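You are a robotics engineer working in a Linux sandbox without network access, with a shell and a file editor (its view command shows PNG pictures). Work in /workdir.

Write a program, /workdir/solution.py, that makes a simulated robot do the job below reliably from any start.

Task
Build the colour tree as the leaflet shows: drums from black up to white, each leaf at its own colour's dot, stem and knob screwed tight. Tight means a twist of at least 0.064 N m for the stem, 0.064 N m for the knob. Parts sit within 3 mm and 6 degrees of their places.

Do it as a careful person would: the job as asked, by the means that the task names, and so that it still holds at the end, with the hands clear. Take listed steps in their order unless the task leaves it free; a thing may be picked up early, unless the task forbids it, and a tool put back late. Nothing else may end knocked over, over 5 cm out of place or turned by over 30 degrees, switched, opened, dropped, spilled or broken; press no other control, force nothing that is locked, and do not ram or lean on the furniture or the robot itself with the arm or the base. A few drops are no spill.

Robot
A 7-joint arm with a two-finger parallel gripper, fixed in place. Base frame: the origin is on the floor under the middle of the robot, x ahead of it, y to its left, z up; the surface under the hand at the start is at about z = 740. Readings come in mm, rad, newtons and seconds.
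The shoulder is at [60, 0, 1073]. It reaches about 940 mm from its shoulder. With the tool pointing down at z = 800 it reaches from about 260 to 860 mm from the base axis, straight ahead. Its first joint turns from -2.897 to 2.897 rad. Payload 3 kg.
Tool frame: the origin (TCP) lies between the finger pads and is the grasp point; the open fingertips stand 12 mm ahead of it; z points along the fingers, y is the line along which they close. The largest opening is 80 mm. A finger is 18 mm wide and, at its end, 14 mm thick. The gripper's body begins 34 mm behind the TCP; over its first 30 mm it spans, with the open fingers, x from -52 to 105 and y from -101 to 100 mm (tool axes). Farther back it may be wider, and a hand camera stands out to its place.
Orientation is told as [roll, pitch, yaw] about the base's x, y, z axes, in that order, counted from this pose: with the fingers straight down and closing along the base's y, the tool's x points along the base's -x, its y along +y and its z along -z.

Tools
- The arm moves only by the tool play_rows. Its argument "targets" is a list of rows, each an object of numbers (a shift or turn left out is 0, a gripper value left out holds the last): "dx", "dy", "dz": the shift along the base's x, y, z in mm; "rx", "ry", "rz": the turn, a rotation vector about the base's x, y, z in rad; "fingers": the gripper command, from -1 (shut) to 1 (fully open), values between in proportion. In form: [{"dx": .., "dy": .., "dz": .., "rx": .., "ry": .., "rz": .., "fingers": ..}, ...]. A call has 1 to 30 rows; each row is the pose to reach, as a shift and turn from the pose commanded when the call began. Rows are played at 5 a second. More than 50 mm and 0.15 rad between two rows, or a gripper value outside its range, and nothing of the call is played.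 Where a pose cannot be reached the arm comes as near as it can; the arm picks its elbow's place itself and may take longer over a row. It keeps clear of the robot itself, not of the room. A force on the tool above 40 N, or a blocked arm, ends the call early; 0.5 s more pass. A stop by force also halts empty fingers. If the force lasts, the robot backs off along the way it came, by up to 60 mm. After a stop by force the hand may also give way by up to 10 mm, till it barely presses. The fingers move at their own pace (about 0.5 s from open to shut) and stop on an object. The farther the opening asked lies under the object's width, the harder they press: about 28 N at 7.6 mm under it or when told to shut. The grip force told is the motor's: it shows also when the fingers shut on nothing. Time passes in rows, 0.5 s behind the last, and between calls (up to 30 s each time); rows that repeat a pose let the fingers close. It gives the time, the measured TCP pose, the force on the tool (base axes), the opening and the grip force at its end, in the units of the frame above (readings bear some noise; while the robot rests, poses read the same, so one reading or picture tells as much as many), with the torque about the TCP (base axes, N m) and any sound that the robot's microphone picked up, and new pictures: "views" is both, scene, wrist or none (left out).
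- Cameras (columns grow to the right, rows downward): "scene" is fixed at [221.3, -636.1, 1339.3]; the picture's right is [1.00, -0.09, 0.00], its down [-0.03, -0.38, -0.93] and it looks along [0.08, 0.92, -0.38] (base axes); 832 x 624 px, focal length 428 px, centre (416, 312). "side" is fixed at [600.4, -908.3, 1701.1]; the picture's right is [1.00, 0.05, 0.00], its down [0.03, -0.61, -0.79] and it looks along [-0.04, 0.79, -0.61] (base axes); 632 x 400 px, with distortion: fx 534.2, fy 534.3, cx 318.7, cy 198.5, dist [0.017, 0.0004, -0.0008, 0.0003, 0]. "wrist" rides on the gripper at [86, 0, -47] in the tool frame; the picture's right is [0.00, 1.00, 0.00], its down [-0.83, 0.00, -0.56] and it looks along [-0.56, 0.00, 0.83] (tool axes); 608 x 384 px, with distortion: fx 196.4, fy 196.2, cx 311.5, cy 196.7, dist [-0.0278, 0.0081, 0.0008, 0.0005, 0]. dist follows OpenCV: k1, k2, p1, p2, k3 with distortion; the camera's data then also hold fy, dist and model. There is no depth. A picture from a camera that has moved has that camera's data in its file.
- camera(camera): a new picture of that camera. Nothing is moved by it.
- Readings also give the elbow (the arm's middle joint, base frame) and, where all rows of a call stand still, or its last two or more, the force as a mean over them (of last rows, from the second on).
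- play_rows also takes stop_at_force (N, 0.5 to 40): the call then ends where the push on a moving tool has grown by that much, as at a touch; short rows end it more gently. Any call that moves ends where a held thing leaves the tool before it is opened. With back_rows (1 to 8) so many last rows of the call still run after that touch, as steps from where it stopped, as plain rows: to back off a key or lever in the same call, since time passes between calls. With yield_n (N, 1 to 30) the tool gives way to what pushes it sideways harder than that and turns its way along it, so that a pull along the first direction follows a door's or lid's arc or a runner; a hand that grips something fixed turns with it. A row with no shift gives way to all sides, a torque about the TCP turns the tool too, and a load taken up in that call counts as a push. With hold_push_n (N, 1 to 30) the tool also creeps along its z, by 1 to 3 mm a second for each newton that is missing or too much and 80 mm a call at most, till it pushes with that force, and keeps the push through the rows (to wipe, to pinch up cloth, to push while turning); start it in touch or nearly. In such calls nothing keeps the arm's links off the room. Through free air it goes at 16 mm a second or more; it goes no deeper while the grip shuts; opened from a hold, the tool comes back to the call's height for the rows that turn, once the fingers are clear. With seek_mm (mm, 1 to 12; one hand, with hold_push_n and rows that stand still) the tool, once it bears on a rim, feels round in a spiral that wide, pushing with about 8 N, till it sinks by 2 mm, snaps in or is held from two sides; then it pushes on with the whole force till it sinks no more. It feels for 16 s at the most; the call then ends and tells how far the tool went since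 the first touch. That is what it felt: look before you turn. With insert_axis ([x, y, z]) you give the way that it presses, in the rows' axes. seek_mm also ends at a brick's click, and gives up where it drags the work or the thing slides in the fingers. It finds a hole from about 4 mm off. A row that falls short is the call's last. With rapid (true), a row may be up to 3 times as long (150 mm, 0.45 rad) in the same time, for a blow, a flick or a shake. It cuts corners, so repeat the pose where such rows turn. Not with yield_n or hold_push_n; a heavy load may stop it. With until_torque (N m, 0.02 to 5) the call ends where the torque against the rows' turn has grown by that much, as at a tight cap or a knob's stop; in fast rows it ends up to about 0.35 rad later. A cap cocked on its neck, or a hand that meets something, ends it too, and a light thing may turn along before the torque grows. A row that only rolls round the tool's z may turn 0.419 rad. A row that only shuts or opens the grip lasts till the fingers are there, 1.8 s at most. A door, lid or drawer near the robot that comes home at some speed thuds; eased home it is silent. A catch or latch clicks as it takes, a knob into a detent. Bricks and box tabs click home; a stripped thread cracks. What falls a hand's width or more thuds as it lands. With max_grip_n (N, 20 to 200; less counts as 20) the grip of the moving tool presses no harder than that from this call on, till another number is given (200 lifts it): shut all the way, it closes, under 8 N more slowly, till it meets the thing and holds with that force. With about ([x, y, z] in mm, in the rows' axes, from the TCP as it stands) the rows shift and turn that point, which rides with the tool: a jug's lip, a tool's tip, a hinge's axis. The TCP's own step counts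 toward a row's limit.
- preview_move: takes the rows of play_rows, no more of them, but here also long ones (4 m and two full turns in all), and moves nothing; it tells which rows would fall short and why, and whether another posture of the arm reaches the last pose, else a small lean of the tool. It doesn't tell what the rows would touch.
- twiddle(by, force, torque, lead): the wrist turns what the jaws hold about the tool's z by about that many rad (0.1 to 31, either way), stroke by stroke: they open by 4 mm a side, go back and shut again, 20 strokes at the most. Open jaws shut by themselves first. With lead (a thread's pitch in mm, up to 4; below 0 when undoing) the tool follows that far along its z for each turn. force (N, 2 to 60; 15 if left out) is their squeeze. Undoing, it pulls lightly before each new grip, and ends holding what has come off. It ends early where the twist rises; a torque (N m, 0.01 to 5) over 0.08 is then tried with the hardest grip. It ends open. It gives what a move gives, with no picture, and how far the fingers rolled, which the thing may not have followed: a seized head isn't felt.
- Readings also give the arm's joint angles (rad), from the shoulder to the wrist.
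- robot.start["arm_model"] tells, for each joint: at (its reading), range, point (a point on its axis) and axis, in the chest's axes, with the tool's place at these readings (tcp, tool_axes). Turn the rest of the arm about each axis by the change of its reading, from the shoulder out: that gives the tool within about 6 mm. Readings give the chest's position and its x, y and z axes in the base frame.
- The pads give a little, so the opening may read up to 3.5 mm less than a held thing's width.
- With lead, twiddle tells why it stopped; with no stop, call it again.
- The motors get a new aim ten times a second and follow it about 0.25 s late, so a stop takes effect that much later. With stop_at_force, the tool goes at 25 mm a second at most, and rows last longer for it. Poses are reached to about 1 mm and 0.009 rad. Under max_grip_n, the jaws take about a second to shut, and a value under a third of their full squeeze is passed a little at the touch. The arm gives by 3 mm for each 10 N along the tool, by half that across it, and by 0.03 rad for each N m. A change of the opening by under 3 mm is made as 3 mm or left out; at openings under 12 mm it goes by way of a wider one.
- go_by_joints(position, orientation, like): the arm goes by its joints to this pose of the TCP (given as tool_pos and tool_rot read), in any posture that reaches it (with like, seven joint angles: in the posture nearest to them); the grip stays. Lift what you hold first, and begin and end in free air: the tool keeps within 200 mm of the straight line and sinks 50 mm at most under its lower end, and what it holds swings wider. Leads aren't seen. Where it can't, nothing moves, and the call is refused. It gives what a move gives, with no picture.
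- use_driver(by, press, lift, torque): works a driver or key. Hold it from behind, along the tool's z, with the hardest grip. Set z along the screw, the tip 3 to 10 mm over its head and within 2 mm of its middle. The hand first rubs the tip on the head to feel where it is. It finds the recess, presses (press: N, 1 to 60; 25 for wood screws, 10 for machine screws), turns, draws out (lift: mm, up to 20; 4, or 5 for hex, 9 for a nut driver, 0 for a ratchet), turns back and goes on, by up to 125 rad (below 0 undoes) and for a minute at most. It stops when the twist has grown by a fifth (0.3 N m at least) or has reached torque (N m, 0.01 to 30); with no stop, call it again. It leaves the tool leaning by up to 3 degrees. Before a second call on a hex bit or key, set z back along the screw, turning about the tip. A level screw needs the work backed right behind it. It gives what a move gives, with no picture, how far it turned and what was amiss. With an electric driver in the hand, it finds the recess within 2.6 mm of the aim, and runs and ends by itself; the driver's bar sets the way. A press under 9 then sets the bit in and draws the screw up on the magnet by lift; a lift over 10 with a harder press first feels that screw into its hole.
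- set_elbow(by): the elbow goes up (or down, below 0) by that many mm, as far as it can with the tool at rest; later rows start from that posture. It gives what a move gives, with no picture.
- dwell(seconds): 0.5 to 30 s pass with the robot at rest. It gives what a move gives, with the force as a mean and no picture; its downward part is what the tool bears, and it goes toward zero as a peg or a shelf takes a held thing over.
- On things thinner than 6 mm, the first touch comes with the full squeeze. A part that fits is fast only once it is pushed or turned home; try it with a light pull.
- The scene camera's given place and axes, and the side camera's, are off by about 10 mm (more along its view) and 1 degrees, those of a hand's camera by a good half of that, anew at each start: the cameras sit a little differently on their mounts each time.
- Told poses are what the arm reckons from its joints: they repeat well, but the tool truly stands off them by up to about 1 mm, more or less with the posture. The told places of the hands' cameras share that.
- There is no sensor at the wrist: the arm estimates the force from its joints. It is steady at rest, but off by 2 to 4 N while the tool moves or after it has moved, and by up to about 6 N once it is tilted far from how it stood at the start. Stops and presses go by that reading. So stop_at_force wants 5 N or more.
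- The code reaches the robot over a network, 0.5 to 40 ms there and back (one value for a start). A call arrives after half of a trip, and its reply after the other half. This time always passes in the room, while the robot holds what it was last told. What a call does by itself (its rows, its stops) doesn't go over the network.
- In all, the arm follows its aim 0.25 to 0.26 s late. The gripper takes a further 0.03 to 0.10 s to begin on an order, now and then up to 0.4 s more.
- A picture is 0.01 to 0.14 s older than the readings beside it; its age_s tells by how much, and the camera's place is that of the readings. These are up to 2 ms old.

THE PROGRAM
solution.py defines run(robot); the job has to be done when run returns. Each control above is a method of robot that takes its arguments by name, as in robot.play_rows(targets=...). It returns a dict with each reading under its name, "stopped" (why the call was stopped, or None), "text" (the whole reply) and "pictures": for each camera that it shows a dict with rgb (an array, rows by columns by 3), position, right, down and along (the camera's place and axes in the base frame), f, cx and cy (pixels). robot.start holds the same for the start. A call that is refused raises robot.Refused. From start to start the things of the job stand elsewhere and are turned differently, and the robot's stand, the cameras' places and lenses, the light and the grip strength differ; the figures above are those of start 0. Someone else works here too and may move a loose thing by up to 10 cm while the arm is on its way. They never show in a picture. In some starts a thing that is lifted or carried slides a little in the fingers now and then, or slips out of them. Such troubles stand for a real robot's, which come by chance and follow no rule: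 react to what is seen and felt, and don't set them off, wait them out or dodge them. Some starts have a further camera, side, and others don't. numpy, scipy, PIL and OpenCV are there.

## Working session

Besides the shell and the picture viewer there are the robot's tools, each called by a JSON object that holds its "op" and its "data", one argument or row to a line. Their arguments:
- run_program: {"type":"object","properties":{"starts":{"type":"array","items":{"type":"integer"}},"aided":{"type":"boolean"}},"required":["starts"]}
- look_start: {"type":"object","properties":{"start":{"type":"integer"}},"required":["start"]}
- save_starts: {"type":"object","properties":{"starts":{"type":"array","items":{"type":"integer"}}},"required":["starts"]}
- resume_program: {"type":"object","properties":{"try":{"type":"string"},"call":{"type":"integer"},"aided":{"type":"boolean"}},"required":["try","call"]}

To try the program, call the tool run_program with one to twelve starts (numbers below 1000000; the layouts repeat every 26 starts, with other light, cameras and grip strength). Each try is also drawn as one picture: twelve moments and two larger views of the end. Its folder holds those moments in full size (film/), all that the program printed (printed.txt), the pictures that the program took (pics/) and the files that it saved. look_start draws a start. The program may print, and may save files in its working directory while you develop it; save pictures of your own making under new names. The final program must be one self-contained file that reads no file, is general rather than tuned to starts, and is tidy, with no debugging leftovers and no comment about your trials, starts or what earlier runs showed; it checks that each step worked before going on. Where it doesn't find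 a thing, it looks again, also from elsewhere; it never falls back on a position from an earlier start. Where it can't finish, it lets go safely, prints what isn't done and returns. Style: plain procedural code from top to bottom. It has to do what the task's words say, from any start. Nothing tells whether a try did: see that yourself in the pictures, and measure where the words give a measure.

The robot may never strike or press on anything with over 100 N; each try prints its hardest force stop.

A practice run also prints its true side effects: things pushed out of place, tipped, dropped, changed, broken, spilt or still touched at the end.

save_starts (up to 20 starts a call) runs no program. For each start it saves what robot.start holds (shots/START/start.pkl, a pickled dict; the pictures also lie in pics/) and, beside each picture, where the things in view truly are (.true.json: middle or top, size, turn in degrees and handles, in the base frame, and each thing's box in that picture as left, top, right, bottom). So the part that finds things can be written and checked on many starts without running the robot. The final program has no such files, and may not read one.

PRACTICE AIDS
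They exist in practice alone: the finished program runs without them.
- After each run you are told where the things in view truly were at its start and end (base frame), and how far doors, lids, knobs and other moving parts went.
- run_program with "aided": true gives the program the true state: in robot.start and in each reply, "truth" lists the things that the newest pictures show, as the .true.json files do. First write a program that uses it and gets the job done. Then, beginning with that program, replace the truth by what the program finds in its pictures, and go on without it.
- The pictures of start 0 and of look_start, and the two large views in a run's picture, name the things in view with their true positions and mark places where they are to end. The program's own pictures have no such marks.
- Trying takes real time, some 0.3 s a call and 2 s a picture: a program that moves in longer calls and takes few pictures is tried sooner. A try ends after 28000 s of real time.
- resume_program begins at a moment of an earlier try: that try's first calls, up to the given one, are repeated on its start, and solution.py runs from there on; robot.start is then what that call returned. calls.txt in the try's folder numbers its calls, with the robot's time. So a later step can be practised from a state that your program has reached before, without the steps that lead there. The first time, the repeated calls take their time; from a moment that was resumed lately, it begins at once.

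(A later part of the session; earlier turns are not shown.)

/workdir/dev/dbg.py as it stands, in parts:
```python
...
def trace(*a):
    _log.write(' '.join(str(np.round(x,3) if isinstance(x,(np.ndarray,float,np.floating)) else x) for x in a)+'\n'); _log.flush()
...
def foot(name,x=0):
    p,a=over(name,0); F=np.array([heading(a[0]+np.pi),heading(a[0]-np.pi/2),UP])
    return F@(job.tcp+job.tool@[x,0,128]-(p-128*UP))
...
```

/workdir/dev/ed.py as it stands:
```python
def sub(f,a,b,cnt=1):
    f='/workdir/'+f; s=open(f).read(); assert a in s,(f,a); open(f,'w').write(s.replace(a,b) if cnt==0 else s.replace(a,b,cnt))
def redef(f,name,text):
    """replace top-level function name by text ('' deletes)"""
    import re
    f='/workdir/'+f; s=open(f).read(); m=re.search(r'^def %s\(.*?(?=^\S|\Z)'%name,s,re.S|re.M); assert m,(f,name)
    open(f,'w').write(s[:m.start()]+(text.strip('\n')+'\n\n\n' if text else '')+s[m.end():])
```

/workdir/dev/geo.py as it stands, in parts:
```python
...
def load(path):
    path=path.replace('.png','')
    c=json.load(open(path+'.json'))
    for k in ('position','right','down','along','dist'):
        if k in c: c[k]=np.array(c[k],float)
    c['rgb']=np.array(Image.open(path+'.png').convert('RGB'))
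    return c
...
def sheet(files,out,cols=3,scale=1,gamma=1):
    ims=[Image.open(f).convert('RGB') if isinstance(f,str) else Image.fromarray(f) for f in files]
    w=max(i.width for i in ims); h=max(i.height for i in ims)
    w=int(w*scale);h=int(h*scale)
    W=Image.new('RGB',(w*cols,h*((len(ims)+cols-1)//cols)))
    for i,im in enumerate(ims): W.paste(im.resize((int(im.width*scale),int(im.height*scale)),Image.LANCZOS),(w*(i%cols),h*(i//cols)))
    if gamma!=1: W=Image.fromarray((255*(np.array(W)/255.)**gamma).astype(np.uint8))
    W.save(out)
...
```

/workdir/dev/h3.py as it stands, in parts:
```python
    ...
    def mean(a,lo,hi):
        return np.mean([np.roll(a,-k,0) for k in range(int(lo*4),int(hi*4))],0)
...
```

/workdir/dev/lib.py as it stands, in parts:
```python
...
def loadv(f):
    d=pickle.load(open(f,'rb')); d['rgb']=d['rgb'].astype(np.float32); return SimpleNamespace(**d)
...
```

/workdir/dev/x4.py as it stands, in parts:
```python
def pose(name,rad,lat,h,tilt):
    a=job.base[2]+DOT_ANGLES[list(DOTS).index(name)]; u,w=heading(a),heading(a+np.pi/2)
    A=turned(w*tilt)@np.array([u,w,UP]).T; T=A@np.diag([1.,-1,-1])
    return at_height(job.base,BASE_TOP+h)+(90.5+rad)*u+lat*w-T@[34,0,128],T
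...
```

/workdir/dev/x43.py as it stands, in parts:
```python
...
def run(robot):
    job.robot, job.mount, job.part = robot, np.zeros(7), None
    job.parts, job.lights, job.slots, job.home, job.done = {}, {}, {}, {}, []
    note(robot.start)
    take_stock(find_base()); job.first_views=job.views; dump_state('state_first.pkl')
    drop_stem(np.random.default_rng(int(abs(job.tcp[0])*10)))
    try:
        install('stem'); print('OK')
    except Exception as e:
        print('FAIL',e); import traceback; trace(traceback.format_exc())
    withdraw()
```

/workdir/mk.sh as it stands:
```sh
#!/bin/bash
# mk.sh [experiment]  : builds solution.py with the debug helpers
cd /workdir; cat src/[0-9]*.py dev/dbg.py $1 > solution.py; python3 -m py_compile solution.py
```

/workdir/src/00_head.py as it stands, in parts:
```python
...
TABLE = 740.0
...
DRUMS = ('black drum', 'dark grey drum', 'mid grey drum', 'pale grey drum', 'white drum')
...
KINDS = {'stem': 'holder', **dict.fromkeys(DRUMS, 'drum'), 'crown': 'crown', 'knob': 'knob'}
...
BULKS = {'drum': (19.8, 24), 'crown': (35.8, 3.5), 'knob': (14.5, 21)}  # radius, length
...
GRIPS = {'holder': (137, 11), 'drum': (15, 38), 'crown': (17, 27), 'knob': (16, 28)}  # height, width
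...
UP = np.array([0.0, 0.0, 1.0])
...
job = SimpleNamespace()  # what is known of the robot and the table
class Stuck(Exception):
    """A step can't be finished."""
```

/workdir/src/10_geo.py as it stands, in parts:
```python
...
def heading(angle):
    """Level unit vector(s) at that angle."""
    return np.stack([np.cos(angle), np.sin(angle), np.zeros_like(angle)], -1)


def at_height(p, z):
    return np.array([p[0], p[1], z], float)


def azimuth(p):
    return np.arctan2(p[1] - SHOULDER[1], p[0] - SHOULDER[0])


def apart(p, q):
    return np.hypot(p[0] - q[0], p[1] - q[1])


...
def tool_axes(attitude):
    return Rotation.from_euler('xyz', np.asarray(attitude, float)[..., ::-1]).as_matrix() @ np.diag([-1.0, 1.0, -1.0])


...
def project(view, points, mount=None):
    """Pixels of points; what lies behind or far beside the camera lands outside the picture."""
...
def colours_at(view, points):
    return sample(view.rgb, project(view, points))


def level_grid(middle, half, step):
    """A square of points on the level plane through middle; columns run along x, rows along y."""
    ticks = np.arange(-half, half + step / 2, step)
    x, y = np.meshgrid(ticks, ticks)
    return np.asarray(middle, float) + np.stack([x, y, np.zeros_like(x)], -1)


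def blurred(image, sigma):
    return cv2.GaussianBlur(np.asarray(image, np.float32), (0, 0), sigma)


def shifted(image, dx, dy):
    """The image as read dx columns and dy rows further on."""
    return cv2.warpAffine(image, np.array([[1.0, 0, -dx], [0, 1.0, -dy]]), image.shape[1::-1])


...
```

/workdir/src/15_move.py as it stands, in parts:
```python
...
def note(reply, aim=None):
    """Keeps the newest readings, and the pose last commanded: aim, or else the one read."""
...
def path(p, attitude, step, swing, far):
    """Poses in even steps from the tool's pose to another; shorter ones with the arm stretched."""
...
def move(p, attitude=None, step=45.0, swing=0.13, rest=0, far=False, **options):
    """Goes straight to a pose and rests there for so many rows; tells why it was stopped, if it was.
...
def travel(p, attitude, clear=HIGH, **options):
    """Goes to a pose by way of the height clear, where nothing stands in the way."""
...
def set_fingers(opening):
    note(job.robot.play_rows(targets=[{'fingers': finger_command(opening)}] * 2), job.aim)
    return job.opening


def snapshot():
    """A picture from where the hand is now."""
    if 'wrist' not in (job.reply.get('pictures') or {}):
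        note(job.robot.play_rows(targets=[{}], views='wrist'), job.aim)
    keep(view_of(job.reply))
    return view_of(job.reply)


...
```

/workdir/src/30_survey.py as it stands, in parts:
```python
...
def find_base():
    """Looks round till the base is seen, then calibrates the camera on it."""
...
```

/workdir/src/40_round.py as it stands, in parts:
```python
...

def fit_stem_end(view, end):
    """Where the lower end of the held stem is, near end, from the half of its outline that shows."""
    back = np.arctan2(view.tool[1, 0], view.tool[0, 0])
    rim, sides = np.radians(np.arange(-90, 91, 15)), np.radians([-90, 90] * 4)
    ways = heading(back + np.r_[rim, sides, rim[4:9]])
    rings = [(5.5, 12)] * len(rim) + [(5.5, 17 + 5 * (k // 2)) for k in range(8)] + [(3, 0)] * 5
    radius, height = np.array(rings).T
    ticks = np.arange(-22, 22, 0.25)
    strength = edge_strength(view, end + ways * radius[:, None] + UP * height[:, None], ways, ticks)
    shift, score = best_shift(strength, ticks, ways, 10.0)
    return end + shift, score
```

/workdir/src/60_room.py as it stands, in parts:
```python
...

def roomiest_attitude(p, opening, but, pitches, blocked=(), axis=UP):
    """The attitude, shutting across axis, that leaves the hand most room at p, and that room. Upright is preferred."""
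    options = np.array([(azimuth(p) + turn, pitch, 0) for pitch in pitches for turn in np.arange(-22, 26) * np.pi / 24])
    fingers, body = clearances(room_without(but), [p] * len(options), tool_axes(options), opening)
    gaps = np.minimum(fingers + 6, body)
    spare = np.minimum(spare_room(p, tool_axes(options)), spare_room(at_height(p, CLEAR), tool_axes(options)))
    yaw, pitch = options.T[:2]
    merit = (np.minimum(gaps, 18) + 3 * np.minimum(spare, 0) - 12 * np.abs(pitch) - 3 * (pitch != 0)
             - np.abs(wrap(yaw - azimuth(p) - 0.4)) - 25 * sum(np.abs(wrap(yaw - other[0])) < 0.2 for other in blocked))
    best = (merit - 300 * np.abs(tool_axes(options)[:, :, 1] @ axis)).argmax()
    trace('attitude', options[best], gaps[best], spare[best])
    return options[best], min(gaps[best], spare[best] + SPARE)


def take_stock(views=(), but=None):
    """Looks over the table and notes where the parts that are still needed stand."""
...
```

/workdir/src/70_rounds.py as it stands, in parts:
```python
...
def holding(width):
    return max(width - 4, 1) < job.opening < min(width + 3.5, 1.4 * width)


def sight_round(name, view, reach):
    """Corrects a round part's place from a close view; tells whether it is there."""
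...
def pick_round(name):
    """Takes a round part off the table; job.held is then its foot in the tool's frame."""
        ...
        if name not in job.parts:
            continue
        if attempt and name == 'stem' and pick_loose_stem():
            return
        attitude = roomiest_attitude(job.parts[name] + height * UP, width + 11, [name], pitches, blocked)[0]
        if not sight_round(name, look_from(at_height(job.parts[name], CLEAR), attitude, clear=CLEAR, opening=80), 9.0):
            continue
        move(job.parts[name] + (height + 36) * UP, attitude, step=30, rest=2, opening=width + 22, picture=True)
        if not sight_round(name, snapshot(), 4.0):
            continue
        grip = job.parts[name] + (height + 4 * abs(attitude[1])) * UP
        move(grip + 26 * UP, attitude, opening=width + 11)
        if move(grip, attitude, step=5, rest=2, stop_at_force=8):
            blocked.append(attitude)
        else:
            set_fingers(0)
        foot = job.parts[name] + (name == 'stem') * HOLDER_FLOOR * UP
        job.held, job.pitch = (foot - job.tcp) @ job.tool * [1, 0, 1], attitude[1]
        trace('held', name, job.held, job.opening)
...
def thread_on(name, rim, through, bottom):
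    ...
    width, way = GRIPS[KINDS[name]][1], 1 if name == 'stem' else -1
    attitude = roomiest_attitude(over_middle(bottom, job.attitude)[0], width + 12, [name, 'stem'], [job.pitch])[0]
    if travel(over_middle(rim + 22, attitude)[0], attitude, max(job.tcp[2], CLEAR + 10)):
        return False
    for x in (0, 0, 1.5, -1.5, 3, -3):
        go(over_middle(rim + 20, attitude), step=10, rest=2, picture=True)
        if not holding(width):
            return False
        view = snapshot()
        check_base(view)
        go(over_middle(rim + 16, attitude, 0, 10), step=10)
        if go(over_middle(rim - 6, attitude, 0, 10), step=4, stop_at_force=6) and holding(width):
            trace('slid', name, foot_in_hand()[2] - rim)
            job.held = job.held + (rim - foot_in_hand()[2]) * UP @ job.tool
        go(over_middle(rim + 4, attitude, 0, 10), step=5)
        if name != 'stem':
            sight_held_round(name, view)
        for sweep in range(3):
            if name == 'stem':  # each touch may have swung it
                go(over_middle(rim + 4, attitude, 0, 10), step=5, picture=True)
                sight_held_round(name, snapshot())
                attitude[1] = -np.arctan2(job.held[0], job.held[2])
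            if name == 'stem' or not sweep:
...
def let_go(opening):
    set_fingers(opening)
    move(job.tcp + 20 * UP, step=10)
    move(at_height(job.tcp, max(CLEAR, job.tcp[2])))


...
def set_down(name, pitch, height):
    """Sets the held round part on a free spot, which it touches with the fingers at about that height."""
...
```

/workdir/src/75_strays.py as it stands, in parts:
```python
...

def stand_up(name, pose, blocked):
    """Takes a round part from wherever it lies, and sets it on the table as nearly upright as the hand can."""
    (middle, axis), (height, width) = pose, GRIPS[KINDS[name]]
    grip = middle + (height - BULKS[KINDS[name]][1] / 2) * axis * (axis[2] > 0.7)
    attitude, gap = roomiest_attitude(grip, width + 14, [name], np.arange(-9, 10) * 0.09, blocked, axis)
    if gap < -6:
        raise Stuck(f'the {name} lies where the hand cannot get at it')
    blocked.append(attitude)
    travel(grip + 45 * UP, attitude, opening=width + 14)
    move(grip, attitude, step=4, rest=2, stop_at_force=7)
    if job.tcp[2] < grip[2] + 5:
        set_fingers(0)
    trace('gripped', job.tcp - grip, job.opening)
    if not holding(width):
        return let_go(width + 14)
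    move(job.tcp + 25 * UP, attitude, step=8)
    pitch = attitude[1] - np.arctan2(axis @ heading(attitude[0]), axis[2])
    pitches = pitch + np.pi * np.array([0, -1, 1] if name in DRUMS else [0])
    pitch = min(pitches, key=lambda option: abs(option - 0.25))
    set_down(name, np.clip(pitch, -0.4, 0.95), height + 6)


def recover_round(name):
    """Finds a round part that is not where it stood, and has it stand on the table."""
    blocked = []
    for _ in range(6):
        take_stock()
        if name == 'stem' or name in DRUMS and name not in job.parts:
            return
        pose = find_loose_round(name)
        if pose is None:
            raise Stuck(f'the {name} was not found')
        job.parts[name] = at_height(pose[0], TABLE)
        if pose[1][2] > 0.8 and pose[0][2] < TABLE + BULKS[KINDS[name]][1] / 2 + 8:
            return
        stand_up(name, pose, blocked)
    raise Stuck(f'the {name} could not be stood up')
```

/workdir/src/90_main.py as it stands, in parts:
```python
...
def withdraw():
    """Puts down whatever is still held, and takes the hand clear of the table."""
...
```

View /tmp/m.png

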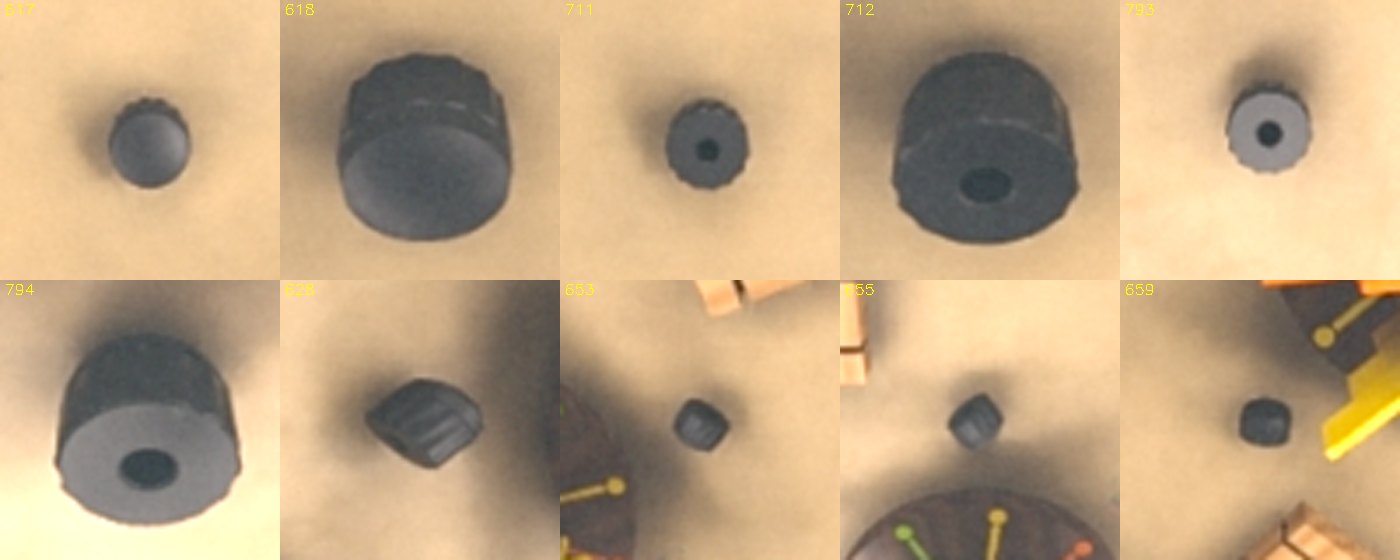

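```bash
cd /workdir; cat > dev/n1.py <<'EOF'
exec(open('/workdir/dev/lib.py').read())
import re
def hole_depth(view, foot):
    grey = blurred(np.log(colours_at(view, level_grid(foot + 23 * UP, 14, 0.5)).mean(2) + 4), 2)
    around = np.min([shifted(grey, *way[:2] * 14) for way in heading(np.arange(8) * np.pi / 4)], 0)
    return (around - grey)[20:37, 20:37].max()
out=[]
for f in sorted(glob.glob('/workdir/runs/*/log.txt')):
    last=None
    for l in open(f):
        if l.startswith('view '): last=int(l.split()[1])
        if l.startswith('sight knob'):
            m=re.findall(r'-?\d+\.?\d*',l); foot=np.array(m[:3],float); sc=float(m[-1])
            p=os.path.dirname(f)+'/view%03d.pkl'%last
            if not os.path.exists(p) or sc<0.14: continue
            v=loadv(p); job.mount=np.r_[v.mount,0][:7]
            if v.tcp[2]<TABLE+100: out.append((hole_depth(v,foot),p[14:],colours_at(v,foot[None]+23*UP).mean()))
out.sort(reverse=True); print(len(out)); [print(round(a,3),b,round(c)) for a,b,c in out[:12]]; print(np.percentile([o[2] for o in out],[0,10,50,90]))
EOF
python3 dev/n1.py; python3 - <<'EOF'
exec(open('/workdir/dev/lib.py').read())
exec(open('/workdir/dev/n1.py').read().split('out=[]')[0].split('import re')[1])
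job.table_colour=np.array([150,118,82.])
for n in (618,712,794):
    c=json.load(open(f'/workdir/runs/056_start130/pics/{n}_wrist.json'))
    v=SimpleNamespace(rgb=np.asarray(Image.open(f'/workdir/runs/056_start130/pics/{n}_wrist.png'),np.float32)[...,:3],place=np.array(c['position']),axes=np.array([c['right'],c['down'],c['along']]),focal=np.array([c['f'],c['fy']]),centre=np.array([c['cx'],c['cy']]),dist=np.array(c['dist']))
    ray=np.array([(318-311.5)/196.4,(242-196.7)/196.2,1])@v.axes
    top=v.place+ray*(TABLE+23-v.place[2])/ray[2]
    print(n,hole_depth(v,top-23*UP))
EOF
```

```text
57
0.065 042_start92/view086.pkl 33
0.059 055_start122/view094.pkl 20
0.053 055_start119/view097.pkl 25
0.043 039_start86/view089.pkl 26
0.039 039_start80/view084.pkl 24
0.038 039_start78/view131.pkl 24
0.035 055_start120/view092.pkl 29
0.033 042_start99/view116.pkl 24
0.033 039_start82/view086.pkl 27
0.031 041_start85/view095.pkl 24
0.028 041_start84/view088.pkl 30
0.026 041_start90/view084.pkl 26
[20.438 23.923 29.332 52.16 ]
618 0.031800985
712 0.23105669
794 0.69828534
```

```bash
cd /workdir; python3 - <<'EOF'
import sys
sys.path.insert(0,'/workdir/dev')
from ed import *
sub('src/40_round.py', '''def fit_stem_end(view, end):''', '''def shows_hole(view, foot):
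    """Whether the knob at foot stands upside down, so that its hole makes a dark spot on its upper end."""
    grey = blurred(np.log(colours_at(view, level_grid(foot + 23 * UP, 14, 0.5)).mean(2) + 4), 2)
    around = np.min([shifted(grey, *way[:2] * 14) for way in heading(np.arange(8) * np.pi / 4)], 0)
    trace('hole', (around - grey)[20:37, 20:37].max())
    return (around - grey)[20:37, 20:37].max() > 0.12


def fit_stem_end(view, end):''')
sub('src/60_room.py', '''def roomiest_attitude(p, opening, but, pitches, blocked=(), axis=UP):
    """The attitude, shutting across axis, that leaves the hand most room at p, and that room. Upright is preferred."""
''', '''def roomiest_attitude(p, opening, but, pitches, blocked=(), drawbacks=lambda attitudes: 0):
    """The attitude that leaves the hand most room at p, and that room. Upright is preferred."""
''')
sub('src/60_room.py', '''    best = (merit - 300 * np.abs(tool_axes(options)[:, :, 1] @ axis)).argmax()
''', '''    best = (merit - drawbacks(options)).argmax()
''')
sub('src/70_rounds.py', '''        if not sight_round(name, snapshot(), 4.0):
            continue
''', '''        view = snapshot()
        if not sight_round(name, view, 4.0):
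            continue
        if name == 'knob' and shows_hole(view, job.parts[name]):
            stand_up(name, (job.parts[name] + BULKS[name][1] / 2 * UP, -UP), [])
            continue
''')
redef('src/75_strays.py', 'stand_up', '''
def righting_pitch(name, axis, attitudes):
    """The pitch for setting down a round part that is gripped at such attitudes, and the tilt that it then keeps."""
    period = np.pi if name in DRUMS else 2 * np.pi
    upright = attitudes[..., 1] - np.arctan2(heading(attitudes[..., 0]) @ axis, axis[2])
    upright = upright - period * np.round((upright - 0.27) / period)
    pitch = np.clip(upright, -0.4, 0.95)
    return pitch, upright - pitch


def stand_up(name, pose, blocked):
    """Takes a round part from wherever it lies, and sets it on the table as nearly upright as the hand can.

    job.top is then the way that its top points.
    """
    (middle, axis), (height, width) = pose, GRIPS[KINDS[name]]

    def drawbacks(attitudes):
        tilt = np.abs(righting_pitch(name, axis, attitudes)[1])
        return 300 * np.abs(tool_axes(attitudes)[:, :, 1] @ axis) + 20 * np.digitize(tilt, (0.65, 1.85))

    grip = middle + (height - BULKS[KINDS[name]][1] / 2) * axis * np.sign(axis[2]) * (abs(axis[2]) > 0.7)
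    attitude, gap = roomiest_attitude(grip, width + 14, [name], np.arange(-9, 10) * 0.09, blocked, drawbacks)
    if gap < -6:
        raise Stuck(f'the {name} lies where the hand cannot get at it')
    blocked.append(attitude)
    travel(grip + 45 * UP, attitude, opening=width + 14)
    move(grip, attitude, step=4, rest=2, stop_at_force=7)
    if job.tcp[2] < grip[2] + 5:
        set_fingers(0)
    trace('gripped', job.tcp - grip, job.opening, attitude, righting_pitch(name, axis, attitude))
    if not holding(width):
        return let_go(width + 14)
    move(job.tcp + 25 * UP, attitude, step=8)
    set_down(name, righting_pitch(name, axis, attitude)[0], height + 6)
    job.top = job.tool @ tool_axes(attitude).T @ axis
''')
sub('src/75_strays.py', '''        job.parts[name] = at_height(pose[0], TABLE)
        if pose[1][2] > 0.8 and pose[0][2] < TABLE + BULKS[KINDS[name]][1] / 2 + 8:
            return
        stand_up(name, pose, blocked)
''', '''        middle, axis = pose
        job.parts[name] = at_height(middle, TABLE)
        if axis[2] > 0.8 and middle[2] < TABLE + BULKS[KINDS[name]][1] / 2 + 8:
            return
        reverse = name == 'knob' and axis[2] < 0.8 and axis @ job.top < 0
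        stand_up(name, (middle, -axis if reverse else axis), blocked)
''')
sub('src/90_main.py', '''job.robot, job.mount, job.part = robot, np.zeros(7), None''', '''job.robot, job.mount, job.part, job.top = robot, np.zeros(7), None, UP''')
EOF
grep -n "roomiest_attitude(" src/*.py | cut -c1-170; cat dev/x43.py; cat sm.sh lg.sh
```

```text
src/60_room.py:77:def roomiest_attitude(p, opening, but, pitches, blocked=(), drawbacks=lambda attitudes: 0):
src/70_rounds.py:28:        attitude = roomiest_attitude(job.parts[name] + height * UP, width + 11, [name], pitches, blocked)[0]
src/70_rounds.py:104:    attitude = roomiest_attitude(over_middle(bottom, job.attitude)[0], width + 12, [name, 'stem'], [job.pitch])[0]
src/70_rounds.py:165:    attitude = roomiest_attitude(spot + height * UP, 50, [name], [pitch])[0]
src/75_strays.py:107:    attitude, gap = roomiest_attitude(grip, width + 14, [name], np.arange(-9, 10) * 0.09, blocked, drawbacks)
src/77_stem.py:96:    attitude = roomiest_attitude(lowest, 22, ['stem'], [job.pitch])[0]
def drop_stem(rng):
    pick_round('stem')
    a=job.tcp.copy(); t=rng.uniform(-0.2,1); b=at_height(job.base,a[2])
    p=a+max(t,0)*(b-a)+min(t,0)*230*UP+rng.normal(size=3)*[4,4,0]
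    move(p,job.attitude+rng.normal(size=3)*0.02); trace('DROP',p,t)
    set_fingers(20); move(at_height(job.tcp,1075))
def run(robot):
    job.robot, job.mount, job.part = robot, np.zeros(7), None
    job.parts, job.lights, job.slots, job.home, job.done = {}, {}, {}, {}, []
    note(robot.start)
    take_stock(find_base()); job.first_views=job.views; dump_state('state_first.pkl')
    drop_stem(np.random.default_rng(int(abs(job.tcp[0])*10)))
    try:
        install('stem'); print('OK')
    except Exception as e:
        print('FAIL',e); import traceback; trace(traceback.format_exc())
    withdraw()
#!/bin/bash
# sm.sh NNN : short summary of a batch
for r in runs/$1_*; do echo "$r: $(tail -n 3 $r/printed.txt | tr '\n' ' ' | cut -c1-200)"; python3 - $r <<'P'
import sys,re,numpy as np
L=open(sys.argv[1]+'/log.txt').read().split('\n'); out=[]; now=''; c={}
for l in L:
    if l.startswith('====='): now=l[6:].rsplit(' ',1)[0]; c={}
    for k,lim in (('felt',1),('probe',1),('stock',0),('plan',0),('short',0),('twiddle',3)):
        if l.startswith(k) and now:
            c[k]=c.get(k,0)+1
            if c[k]>lim: out.append(f'{now}:{k}')
    if l.startswith('slid') and abs(float(l.split()[-1]))>1.6: out.append(f'{now}:slid{float(l.split()[-1]):.1f}')
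    if 'left the tool' in l: out.append(f'{now}:LOST@'+re.findall(r'\[([^\]]*)\]',l)[0])
from itertools import groupby
print('   ',', '.join(k+(f'x{n}' if (n:=len(list(g)))>1 else '') for k,g in groupby(out)))
P
done
#!/bin/bash
# lg.sh RUN PART [all] : the log of one part
if [ -z "$3" ]; then F="^play\|^view\|^lengthwise\|^candidate\|^stock\|^attitude\|^elbow"; else F="^lengthwise\|^candidate\|^stock"; fi
awk -v p="===== $2" 'index($0,"=====")==1{on=(index($0,p)==1)} on' runs/$1/log.txt | grep -v "$F" | cut -c1-210
```

```bash
cd /workdir; cat > dev/x44.py <<'EOF'
def run(robot):
    job.robot, job.mount, job.part, job.top = robot, np.zeros(7), None, UP
    job.parts, job.lights, job.slots, job.home, job.done = {}, {}, {}, {}, []
    note(robot.start)
    take_stock(find_base()); job.first_views=job.views
    rng=np.random.default_rng(int(abs(job.tcp[0])*10)); job.part='knob'
    try:
        trace('=====','side',job.reply['time_s'])
        stand_up('knob',(job.parts['knob']+10.5*UP,-UP),[]); job.top=-job.top
        recover_round('knob')
        pick_round('knob'); print('OK 1',job.reply['time_s'])
        trace('=====','drop',job.reply['time_s'])
        p=at_height(job.base,TABLE+rng.uniform(120,200))+rng.uniform(135,170)*heading(azimuth(job.base)+np.pi+rng.uniform(-1,1))
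        travel(p,(azimuth(p),rng.uniform(0.3,1.0),0)); set_fingers(50); move(job.tcp+60*UP)
        pick_round('knob'); print('OK 2',job.reply['time_s'])
    except Exception as e:
        print('FAIL',e); import traceback; trace(traceback.format_exc())
    withdraw()
EOF
./mk.sh dev/x44.py
```

```text
(no output)
```

{"op": "run_program", "data": {
  "starts": [100,101,102,103,104,105],
  "aided": true
}}

```text
start 100: the program ran to its end; ended at 959 s after 388 calls; force stops 0; side effects: none; picture: runs/057_start100/film.png
truly, at the start (base frame, mm): red colour leaf middle [674.0, 231.0, 813.0], turned -106.0 degrees; orange colour leaf middle [329.0, 562.0, 813.0], turned -141.0 degrees; yellow colour leaf middle [747.0, 209.0, 813.0], turned -106.0 degrees; lime colour leaf middle [400.0, 473.0, 813.0], turned -141.0 degrees; green colour leaf middle [306.0, 591.0, 813.0], turned -141.0 degrees; teal colour leaf middle [713.0, 228.0, 813.0], turned -106.0 degrees; light blue colour leaf middle [377.0, 502.0, 813.0], turned -141.0 degrees; dark blue colour leaf middle [784.0, 198.0, 813.0], turned -106.0 degrees; purple colour leaf middle [638.0, 241.0, 813.0], turned -106.0 degrees; pink colour leaf middle [353.0, 532.0, 813.0], turned -141.0 degrees; black drum middle [622.0, 54.0, 752.0], turned 26.0 degrees; dark grey drum middle [313.0, 440.0, 752.0], turned -41.0 degrees; mid grey drum middle [248.0, 412.0, 752.0], turned 32.0 degrees; pale grey drum middle [527.0, 181.0, 752.0], turned -149.0 degrees; white drum middle [172.0, 446.0, 752.0], turned -72.0 degrees; crown disc middle [743.0, -65.0, 747.0], turned -164.0 degrees
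truly, at the end (base frame, mm): red colour leaf middle [674.0, 231.0, 813.0], turned -106.0 degrees; orange colour leaf middle [329.0, 562.0, 813.0], turned -141.0 degrees; yellow colour leaf middle [747.0, 209.0, 813.0], turned -106.0 degrees; lime colour leaf middle [400.0, 473.0, 813.0], turned -141.0 degrees; green colour leaf middle [306.0, 591.0, 813.0], turned -141.0 degrees; teal colour leaf middle [713.0, 228.0, 813.0], turned -106.0 degrees; light blue colour leaf middle [377.0, 502.0, 813.0], turned -141.0 degrees; dark blue colour leaf middle [784.0, 198.0, 813.0], turned -106.0 degrees; purple colour leaf middle [638.0, 241.0, 813.0], turned -106.0 degrees; pink colour leaf middle [353.0, 532.0, 813.0], turned -141.0 degrees; black drum middle [622.0, 54.0, 752.0], turned 26.0 degrees; dark grey drum middle [313.0, 440.0, 752.0], turned -41.0 degrees; mid grey drum middle [248.0, 412.0, 752.0], turned 32.0 degrees; pale grey drum middle [527.0, 181.0, 752.0], turned -149.0 degrees; white drum middle [172.0, 446.0, 752.0], turned -72.0 degrees; crown disc middle [743.0, -65.0, 747.0], turned -164.0 degrees
OK 1 402.4
OK 2 944.1

start 101: the program ran to its end; ended at 889 s after 310 calls; force stops 0; side effects: none; picture: runs/057_start101/film.png
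truly, at the start (base frame, mm): red colour leaf middle [800.0, 225.0, 813.0], turned -115.0 degrees; orange colour leaf middle [422.0, 583.0, 813.0], turned -119.0 degrees; yellow colour leaf middle [869.0, 193.0, 813.0], turned -115.0 degrees; lime colour leaf middle [521.0, 527.0, 813.0], turned -119.0 degrees; green colour leaf middle [389.0, 602.0, 813.0], turned -119.0 degrees; teal colour leaf middle [838.0, 217.0, 813.0], turned -115.0 degrees; light blue colour leaf middle [488.0, 546.0, 813.0], turned -119.0 degrees; dark blue colour leaf middle [903.0, 177.0, 813.0], turned -115.0 degrees; purple colour leaf middle [765.0, 241.0, 813.0], turned -115.0 degrees; pink colour leaf middle [455.0, 565.0, 813.0], turned -119.0 degrees; black drum middle [696.0, 23.0, 752.0], turned -147.0 degrees; dark grey drum middle [380.0, 265.0, 752.0], turned 45.0 degrees; mid grey drum middle [329.0, 422.0, 752.0], turned -158.0 degrees; pale grey drum middle [622.0, 85.0, 752.0], turned 81.0 degrees; white drum middle [252.0, 456.0, 752.0], turned 40.0 degrees; crown disc middle [755.0, -47.0, 747.0], turned 15.0 degrees
truly, at the end (base frame, mm): red colour leaf middle [800.0, 225.0, 813.0], turned -115.0 degrees; orange colour leaf middle [422.0, 583.0, 813.0], turned -119.0 degrees; yellow colour leaf middle [869.0, 193.0, 813.0], turned -115.0 degrees; lime colour leaf middle [521.0, 527.0, 813.0], turned -119.0 degrees; green colour leaf middle [389.0, 602.0, 813.0], turned -119.0 degrees; teal colour leaf middle [838.0, 217.0, 813.0], turned -115.0 degrees; light blue colour leaf middle [488.0, 546.0, 813.0], turned -119.0 degrees; dark blue colour leaf middle [895.0, 161.0, 813.0], turned -115.0 degrees; purple colour leaf middle [765.0, 241.0, 813.0], turned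 -115.0 degrees; pink colour leaf middle [455.0, 565.0, 813.0], turned -119.0 degrees; black drum middle [696.0, 23.0, 752.0], turned -147.0 degrees; dark grey drum middle [380.0, 265.0, 752.0], turned 45.0 degrees; mid grey drum middle [329.0, 422.0, 752.0], turned -158.0 degrees; pale grey drum middle [622.0, 85.0, 752.0], turned 81.0 degrees; white drum middle [252.0, 456.0, 752.0], turned 40.0 degrees; crown disc middle [755.0, -47.0, 747.0], turned 15.0 degrees
OK 1 231.9
FAIL the knob was not found

start 102: the program ran to its end; ended at 113 s after 38 calls; force stops 0; side effects: none; picture: runs/057_start102/film.png
truly, at the start (base frame, mm): red colour leaf middle [831.0, 118.0, 813.0], turned -117.0 degrees; orange colour leaf middle [505.0, 492.0, 813.0], turned -135.0 degrees; yellow colour leaf middle [898.0, 84.0, 813.0], turned -117.0 degrees; lime colour leaf middle [586.0, 411.0, 813.0], turned -135.0 degrees; green colour leaf middle [478.0, 519.0, 813.0], turned -135.0 degrees; teal colour leaf middle [868.0, 109.0, 813.0], turned -117.0 degrees; light blue colour leaf middle [559.0, 438.0, 813.0], turned -135.0 degrees; dark blue colour leaf middle [932.0, 66.0, 813.0], turned -117.0 degrees; purple colour leaf middle [797.0, 136.0, 813.0], turned -117.0 degrees; pink colour leaf middle [532.0, 465.0, 813.0], turned -135.0 degrees; black drum middle [629.0, 42.0, 752.0], turned 69.0 degrees; dark grey drum middle [427.0, 253.0, 752.0], turned 5.0 degrees; mid grey drum middle [274.0, 357.0, 752.0], turned -97.0 degrees; pale grey drum middle [713.0, 5.0, 752.0], turned 85.0 degrees; white drum middle [418.0, 356.0, 752.0], turned 60.0 degrees; crown disc middle [875.0, -130.0, 747.0], turned 146.0 degrees
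truly, at the end (base frame, mm): red colour leaf middle [831.0, 118.0, 813.0], turned -117.0 degrees; orange colour leaf middle [505.0, 492.0, 813.0], turned -135.0 degrees; yellow colour leaf middle [898.0, 84.0, 813.0], turned -117.0 degrees; lime colour leaf middle [586.0, 411.0, 813.0], turned -135.0 degrees; green colour leaf middle [478.0, 519.0, 813.0], turned -135.0 degrees; teal colour leaf middle [868.0, 109.0, 813.0], turned -117.0 degrees; light blue colour leaf middle [559.0, 438.0, 813.0], turned -135.0 degrees; dark blue colour leaf middle [932.0, 66.0, 813.0], turned -117.0 degrees; purple colour leaf middle [797.0, 136.0, 813.0], turned -117.0 degrees; pink colour leaf middle [532.0, 465.0, 813.0], turned -135.0 degrees; black drum middle [629.0, 42.0, 752.0], turned 69.0 degrees; dark grey drum middle [427.0, 253.0, 752.0], turned 5.0 degrees; mid grey drum middle [274.0, 357.0, 752.0], turned -97.0 degrees; pale grey drum middle [713.0, 5.0, 752.0], turned 85.0 degrees; white drum middle [418.0, 356.0, 752.0], turned 60.0 degrees; crown disc middle [875.0, -130.0, 747.0], turned 146.0 degrees
FAIL the knob lies where the hand cannot get at it

start 103: the program ran to its end; ended at 1450 s after 570 calls; force stops 0; side effects: none; picture: runs/057_start103/film.png
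truly, at the start (base frame, mm): red colour leaf middle [665.0, -335.0, 813.0], turned -171.0 degrees; orange colour leaf middle [609.0, 140.0, 813.0], turned 150.0 degrees; yellow colour leaf middle [677.0, -410.0, 813.0], turned -171.0 degrees; lime colour leaf middle [552.0, 42.0, 813.0], turned 150.0 degrees; green colour leaf middle [628.0, 173.0, 813.0], turned 150.0 degrees; teal colour leaf middle [680.0, -371.0, 813.0], turned -171.0 degrees; light blue colour leaf middle [571.0, 75.0, 813.0], turned 150.0 degrees; dark blue colour leaf middle [684.0, -447.0, 813.0], turned -171.0 degrees; purple colour leaf middle [659.0, -297.0, 813.0], turned -171.0 degrees; pink colour leaf middle [590.0, 108.0, 813.0], turned 150.0 degrees; black drum middle [500.0, -389.0, 752.0], turned -153.0 degrees; dark grey drum middle [412.0, -9.0, 752.0], turned -174.0 degrees; mid grey drum middle [474.0, 270.0, 752.0], turned 4.0 degrees; pale grey drum middle [569.0, -305.0, 752.0], turned -40.0 degrees; white drum middle [414.0, 114.0, 752.0], turned 108.0 degrees; crown disc middle [416.0, -374.0, 747.0], turned 92.0 degrees
truly, at the end (base frame, mm): red colour leaf middle [665.0, -335.0, 813.0], turned -171.0 degrees; orange colour leaf middle [609.0, 140.0, 813.0], turned 150.0 degrees; yellow colour leaf middle [677.0, -410.0, 813.0], turned -171.0 degrees; lime colour leaf middle [552.0, 42.0, 813.0], turned 150.0 degrees; green colour leaf middle [628.0, 173.0, 813.0], turned 150.0 degrees; teal colour leaf middle [680.0, -371.0, 813.0], turned -171.0 degrees; light blue colour leaf middle [571.0, 75.0, 813.0], turned 150.0 degrees; dark blue colour leaf middle [684.0, -447.0, 813.0], turned -171.0 degrees; purple colour leaf middle [659.0, -297.0, 813.0],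 turned -171.0 degrees; pink colour leaf middle [590.0, 108.0, 813.0], turned 150.0 degrees; black drum middle [500.0, -389.0, 752.0], turned -153.0 degrees; dark grey drum middle [412.0, -9.0, 752.0], turned -174.0 degrees; mid grey drum middle [474.0, 270.0, 752.0], turned 4.0 degrees; pale grey drum middle [569.0, -305.0, 752.0], turned -40.0 degrees; white drum middle [414.0, 114.0, 752.0], turned 108.0 degrees; crown disc middle [416.0, -374.0, 747.0], turned 92.0 degrees
OK 1 1175.8
OK 2 1433.4

start 104: the program ran to its end; ended at 1441 s after 466 calls; force stops 0; side effects: none; picture: runs/057_start104/film.png
truly, at the start (base frame, mm): red colour leaf middle [773.0, 121.0, 813.0], turned -143.0 degrees; orange colour leaf middle [426.0, 558.0, 813.0], turned -152.0 degrees; yellow colour leaf middle [819.0, 60.0, 813.0], turned -143.0 degrees; lime colour leaf middle [480.0, 458.0, 813.0], turned -152.0 degrees; green colour leaf middle [408.0, 592.0, 813.0], turned -152.0 degrees; teal colour leaf middle [803.0, 95.0, 813.0], turned -143.0 degrees; light blue colour leaf middle [462.0, 491.0, 813.0], turned -152.0 degrees; dark blue colour leaf middle [842.0, 30.0, 813.0], turned -143.0 degrees; purple colour leaf middle [750.0, 151.0, 813.0], turned -143.0 degrees; pink colour leaf middle [444.0, 525.0, 813.0], turned -152.0 degrees; black drum middle [708.0, 22.0, 752.0], turned 30.0 degrees; dark grey drum middle [358.0, 266.0, 752.0], turned 98.0 degrees; mid grey drum middle [198.0, 544.0, 752.0], turned 73.0 degrees; pale grey drum middle [604.0, 108.0, 752.0], turned -38.0 degrees; white drum middle [214.0, 369.0, 752.0], turned -86.0 degrees; crown disc middle [930.0, -105.0, 747.0], turned 153.0 degrees
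truly, at the end (base frame, mm): red colour leaf middle [773.0, 121.0, 813.0], turned -143.0 degrees; orange colour leaf middle [426.0, 558.0, 813.0], turned -152.0 degrees; yellow colour leaf middle [819.0, 60.0, 813.0], turned -143.0 degrees; lime colour leaf middle [480.0, 458.0, 813.0], turned -152.0 degrees; green colour leaf middle [408.0, 592.0, 813.0], turned -152.0 degrees; teal colour leaf middle [803.0, 95.0, 813.0], turned -143.0 degrees; light blue colour leaf middle [462.0, 491.0, 813.0], turned -152.0 degrees; dark blue colour leaf middle [842.0, 30.0, 813.0], turned -143.0 degrees; purple colour leaf middle [750.0, 151.0, 813.0], turned -143.0 degrees; pink colour leaf middle [444.0, 525.0, 813.0], turned -152.0 degrees; black drum middle [708.0, 22.0, 752.0], turned 30.0 degrees; dark grey drum middle [358.0, 266.0, 752.0], turned 98.0 degrees; mid grey drum middle [198.0, 544.0, 752.0], turned 73.0 degrees; pale grey drum middle [604.0, 108.0, 752.0], turned -38.0 degrees; white drum middle [214.0, 369.0, 752.0], turned -86.0 degrees; crown disc middle [930.0, -105.0, 747.0], turned 153.0 degrees
FAIL the knob could not be stood up

start 105: the program ran to its end; ended at 947 s after 388 calls; force stops 0; side effects: none; picture: runs/057_start105/film.png
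truly, at the start (base frame, mm): red colour leaf middle [751.0, 128.0, 813.0], turned -120.0 degrees; orange colour leaf middle [463.0, 595.0, 813.0], turned -137.0 degrees; yellow colour leaf middle [816.0, 90.0, 813.0], turned -120.0 degrees; lime colour leaf middle [541.0, 512.0, 813.0], turned -137.0 degrees; green colour leaf middle [437.0, 623.0, 813.0], turned -137.0 degrees; teal colour leaf middle [788.0, 116.0, 813.0], turned -120.0 degrees; light blue colour leaf middle [515.0, 539.0, 813.0], turned -137.0 degrees; dark blue colour leaf middle [849.0, 70.0, 813.0], turned -120.0 degrees; purple colour leaf middle [718.0, 147.0, 813.0], turned -120.0 degrees; pink colour leaf middle [489.0, 567.0, 813.0], turned -137.0 degrees; black drum middle [670.0, 61.0, 752.0], turned -51.0 degrees; dark grey drum middle [416.0, 413.0, 752.0], turned -11.0 degrees; mid grey drum middle [295.0, 448.0, 752.0], turned 116.0 degrees; pale grey drum middle [589.0, 16.0, 752.0], turned 132.0 degrees; white drum middle [308.0, 307.0, 752.0], turned -84.0 degrees; crown disc middle [500.0, 154.0, 747.0], turned 136.0 degrees
truly, at the end (base frame, mm): red colour leaf middle [751.0, 128.0, 813.0], turned -120.0 degrees; orange colour leaf middle [463.0, 595.0, 813.0], turned -137.0 degrees; yellow colour leaf middle [816.0, 90.0, 813.0], turned -120.0 degrees; lime colour leaf middle [541.0, 512.0, 813.0], turned -137.0 degrees; green colour leaf middle [437.0, 623.0, 813.0], turned -137.0 degrees; teal colour leaf middle [788.0, 116.0, 813.0], turned -120.0 degrees; light blue colour leaf middle [515.0, 539.0, 813.0], turned -137.0 degrees; dark blue colour leaf middle [849.0, 70.0, 813.0], turned -120.0 degrees; purple colour leaf middle [718.0, 147.0, 813.0], turned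 -120.0 degrees; pink colour leaf middle [489.0, 567.0, 813.0], turned -137.0 degrees; black drum middle [670.0, 61.0, 752.0], turned -51.0 degrees; dark grey drum middle [416.0, 413.0, 752.0], turned -11.0 degrees; mid grey drum middle [295.0, 448.0, 752.0], turned 116.0 degrees; pale grey drum middle [589.0, 16.0, 752.0], turned 132.0 degrees; white drum middle [308.0, 307.0, 752.0], turned -84.0 degrees; crown disc middle [500.0, 154.0, 747.0], turned 136.0 degrees
OK 1 370.9
FAIL the knob could not be stood up
```

```bash
cd /workdir; for s in 100 101 102 103 104 105; do echo "--- $s"; grep "^=====\|^gripped\|^loose\|^hole\|left the" runs/057_start$s/log.txt | cut -c1-150; done; grep "^attitude" runs/057_start102/log.txt
```

```text
--- 100
===== side 81.1
gripped [ 0.136 -0.445 -0.2  ] 28.9 [ 1.211 -0.36   0.   ] (np.float64(0.95), np.float64(1.8315926535897933))
loose knob [174.617 558.708 752.705] tilt 18.779 0.433
loose knob [175.137 559.168 751.788] tilt 13.548 0.44
loose knob [424.816 719.42  753.224] tilt 86.553 0.311
loose knob [791.643 225.157 852.966] tilt 64.88 0.406
loose knob [188.453 339.067 882.897] tilt 80.54 0.229
hole -0.082
===== drop 402.4
loose knob [322.921 277.713 753.018] tilt 21.014 0.461
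loose knob [324.523 277.267 753.013] tilt 87.3 0.462
loose knob [424.722 719.813 753.125] tilt 86.884 0.304
loose knob [188.46  332.538 904.118] tilt 84.594 0.249
loose knob [789.767 225.986 860.916] tilt 87.933 0.406
gripped [ 0.077 -0.167  0.187] 0.0 [-0.5  0.   0. ] (np.float64(0.95), np.float64(0.5736597853708494))
loose knob [351.861 204.965 748.794] tilt 0.861 0.466
loose knob [352.044 204.862 748.741] tilt 0.691 0.471
loose knob [424.692 719.035 753.239] tilt 85.788 0.31
loose knob [189.463 338.207 888.314] tilt 44.246 0.239
loose knob [789.453 226.587 861.763] tilt 87.038 0.403
hole -0.168
--- 101
===== side 81.2
gripped [ 0.296 -0.164 -0.3  ] 0.0 [ 0.25 -0.36  0.  ] (np.float64(0.95), np.float64(1.8315926535897933))
loose knob [794.807 -96.857 752.851] tilt 15.848 0.537
hole -0.003
===== drop 231.9
loose knob [896.699 205.115 878.52 ] tilt 46.363 0.445
loose knob [709.629 554.679 755.287] tilt 35.131 0.345
loose knob [254.221 303.613 905.485] tilt 86.188 0.252
loose knob [341.618 169.837 874.472] tilt 40.238 0.245
gripped [ 0.001  0.185 -0.42 ] 0.0 [2.597 0.72  0.   ] (np.float64(-0.4), np.float64(-1.2127007158246457))
loose knob [921.199 187.966 777.728] tilt 69.412 0.313
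loose knob [889.353 187.813 876.366] tilt 63.626 0.421
loose knob [251.481 303.61  902.729] tilt 79.455 0.238
loose knob [711.108 554.585 755.971] tilt 55.201 0.33
loose knob [346.349 177.161 865.445] tilt 40.892 0.247
--- 102
===== side 84.7
--- 103
===== side 83.0
gripped [ 0.063 -0.715 -0.4  ] 29.2 [-0.587 -0.36   0.   ] (np.float64(0.95), np.float64(1.8315926535897933))
loose knob [ 547.204 -509.856  753.713] tilt 83.737 0.482
loose knob [ 547.434 -509.624  754.673] tilt 85.678 0.482
loose knob [807.632 132.772 753.04 ] tilt 15.593 0.314
loose knob [384.457  61.604 854.699] tilt 40.844 0.265
loose knob [340.272 237.684 929.013] tilt 50.978 0.259
gripped [ 0.296 -0.244  0.087] 20.8 [-0.546 -0.09   0.   ] (np.float64(0.95), np.float64(0.6403010523688937))
loose knob [ 547.247 -513.548  755.392] tilt 85.68 0.487
loose knob [ 546.822 -513.92   754.795] tilt 84.079 0.479
loose knob [807.888 132.856 752.899] tilt 15.737 0.313
loose knob [384.223  61.69  854.774] tilt 44.841 0.263
loose knob [348.353 231.201 917.579] tilt 39.57 0.265
gripped [-0.147  0.148  0.208] 20.8 [-3.691  0.72   0.   ] (np.float64(-0.4), np.float64(-0.5262177342675086))
loose knob [ 545.864 -511.541  753.707] tilt 82.802 0.484
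loose knob [ 546.317 -511.268  753.83 ] tilt 82.016 0.483
loose knob [807.586 132.273 752.527] tilt 16.055 0.313
loose knob [383.988  62.388 855.294] tilt 38.427 0.272
loose knob [ 479.91  -305.73   872.731] tilt 34.152 0.288
gripped [-0.664 -0.359 -0.007] 28.9 [ 1.021 -0.18   0.   ] (np.float64(0.95), np.float64(0.5665082153950964))
loose knob [ 455.01  -568.939  748.684] tilt 0.35 0.522
loose knob [ 527.751 -556.714  753.694] tilt 24.159 0.538
hole 0.028
===== drop 1175.8
loose knob [414.161 -82.716 753.402] tilt 22.909 0.458
loose knob [414.127 -84.331 757.097] tilt 89.938 0.458
loose knob [807.84  132.898 752.551] tilt 16.081 0.311
loose knob [384.392  61.871 854.734] tilt 44.325 0.267
loose knob [ 468.461 -300.583  883.112] tilt 48.87 0.284
hole -0.176
--- 104
===== side 78.8
gripped [-0.281  0.193 -0.3  ] 29.1 [ 0.296 -0.36   0.   ] (np.float64(0.95), np.float64(1.8315926535897933))
loose knob [ 785.738 -149.047  753.787] tilt 89.753 0.501
gripped [-0.038 -0.353  0.513] 20.9 [0.452 0.    0.   ] (np.float64(-0.4), np.float64(-1.1664822849547511))
loose knob [ 788.493 -153.915  753.   ] tilt 89.721 0.498
loose knob [ 788.956 -154.801  753.221] tilt 89.539 0.495
loose knob [555.643 635.704 752.578] tilt 89.954 0.367
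loose knob [643.032 544.548 756.11 ] tilt 82.449 0.32
loose knob [803.897 375.404 753.391] tilt 86.1 0.336
gripped [ 0.307 -2.185  2.5  ] 20.9 [-2.695  0.54   0.   ] (np.float64(-0.4), np.float64(-0.635675973282413))
loose knob [ 790.032 -161.802  753.289] tilt 88.78 0.505
gripped [0.268 0.702 0.211] 20.7 [0.305 0.    0.   ] (np.float64(0.95), np.float64(0.6420858236577227))
loose knob [ 786.696 -170.182  752.921] tilt 89.461 0.508
gripped [ 0.204 -0.218  2.579] 20.9 [-2.848  0.63   0.   ] (np.float64(-0.4), np.float64(-0.5313760438746709))
loose knob [ 788.228 -176.399  752.696] tilt 89.99 0.501
gripped [-0.328 -0.401  0.204] 20.7 [0.155 0.    0.   ] (np.float64(0.95), np.float64(0.6206167147713122))
loose knob [ 786.626 -183.766  753.958] tilt 81.046 0.493
loose knob [ 786.734 -183.73   753.933] tilt 81.298 0.495
loose knob [555.439 635.845 752.57 ] tilt 89.738 0.375
loose knob [643.633 543.89  756.752] tilt 82.655 0.314
loose knob [803.402 376.372 753.067] tilt 87.293 0.335
gripped [-0.134 -0.17   0.567] 20.9 [-3.127  0.     0.   ] (np.float64(-0.4), np.float64(-1.3226939602053838))
--- 105
===== side 80.5
gripped [-0.16  -0.167 -0.2  ] 29.0 [ 0.217 -0.36   0.   ] (np.float64(0.95), np.float64(1.8315926535897933))
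loose knob [743.306 -50.487 754.138] tilt 80.326 0.526
gripped [-0.006 -0.213 -0.238] 28.6 [ 1.89 -0.18  0.  ] (np.float64(0.95), np.float64(0.6099106241168075))
loose knob [423.366 257.049 748.657] tilt 0.279 0.548
hole -0.22
===== drop 370.9
loose knob [487.319 247.999 752.881] tilt 88.121 0.545
gripped [-0.819  0.101 24.119] 42.0 [ 1.573 -0.09   0.   ] (np.float64(0.95), np.float64(0.5636057196761612))
loose knob [487.384 248.323 752.885] tilt 88.307 0.552
gripped [-0.084  0.077 26.515] 42.0 [-1.568  0.63   0.   ] (np.float64(-0.4), np.float64(-0.5703681773461502))
loose knob [487.418 247.823 752.981] tilt 87.808 0.533
gripped [ 0.582 -0.523 24.219] 42.0 [ 1.573 -0.09   0.   ] (np.float64(0.95), np.float64(0.5690627417853906))
loose knob [487.232 247.92  753.487] tilt 88.36 0.541
gripped [-0.532 -0.12  25.813] 42.0 [-1.569  0.63   0.   ] (np.float64(-0.4), np.float64(-0.5694220251206432))
loose knob [487.395 247.761 752.575] tilt 89.663 0.546
gripped [ 0.505 -0.061 23.825] 42.0 [1.573 0.    0.   ] (np.float64(0.95), np.float64(0.6266847097351469))
loose knob [487.44  248.238 756.428] tilt 77.853 0.541
gripped [ 0.36  -0.338 19.872] 42.0 [1.312 0.    0.   ] (np.float64(0.95), np.float64(0.40856571709591627))
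attitude [ 0.114 -0.72   0.   ] -24.932 -18.056
```

```bash
cd /workdir; cat > dev/n2.py <<'EOF'
exec(open('/workdir/dev/lib.py').read())
import re
def events(run):
    last=0; out=[]
    for l in open(f'/workdir/runs/{run}/log.txt'):
        if l.startswith('view '): last=int(l.split()[1])
        if l.startswith('loose knob'):
            m=np.array(re.findall(r'-?\d+\.?\d*',l),float); out.append(('far',last,m[:3],m[3],m[4]))
        if l.startswith('sight knob'):
            m=np.array(re.findall(r'-?\d+\.?\d*',l),float); out.append(('sight',last,m[:3]+10*UP,0,m[-1]))
    return out
def crop(v,p,h=26,k=150):
    c=project(v,p[None])[0]; r=h*196/np.linalg.norm(p-v.place); s=k/(2*r)
    M=np.array([[s,0,k/2-s*c[0]],[0,s,k/2-s*c[1]]])
    return cv2.warpAffine((255*np.clip(v.rgb/150,0,1)**0.7).astype(np.uint8),M,(k,k),flags=cv2.INTER_CUBIC),M
EOF
python3 - <<'EOF'
exec(open('/workdir/dev/n2.py').read())
rows=[]
for run in ('057_start100','057_start103','057_start104','057_start105'):
    prev=None;n=0
    for kind,last,p,tilt,sc in events(run):
        L=lambda i: loadv(f'/workdir/runs/{run}/view%03d.pkl'%i)
        job.mount=L(last).mount
        if kind=='far' and sc>0.425 and p[2]<800 and (prev is None or apart(prev,p)>20):
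            prev=p; ims=[crop(L(i),p)[0] for i in range(last-4,last+1)]
            cv2.putText(ims[0],f'{run[-3:]} {last} t{tilt:.0f}',(2,12),0,0.45,(255,0,0),1); rows+=ims
        if kind=='sight' and L(last).tcp[2]<850:
            im=crop(L(last),p)[0]; cv2.putText(im,f'{run[-3:]} {last} {sc}',(2,12),0,0.45,(255,0,0),1); rows+=[im]+[im*0]*4
sheet(rows,'/tmp/m.png',10,1)
EOF
```

```text
(no output)
```

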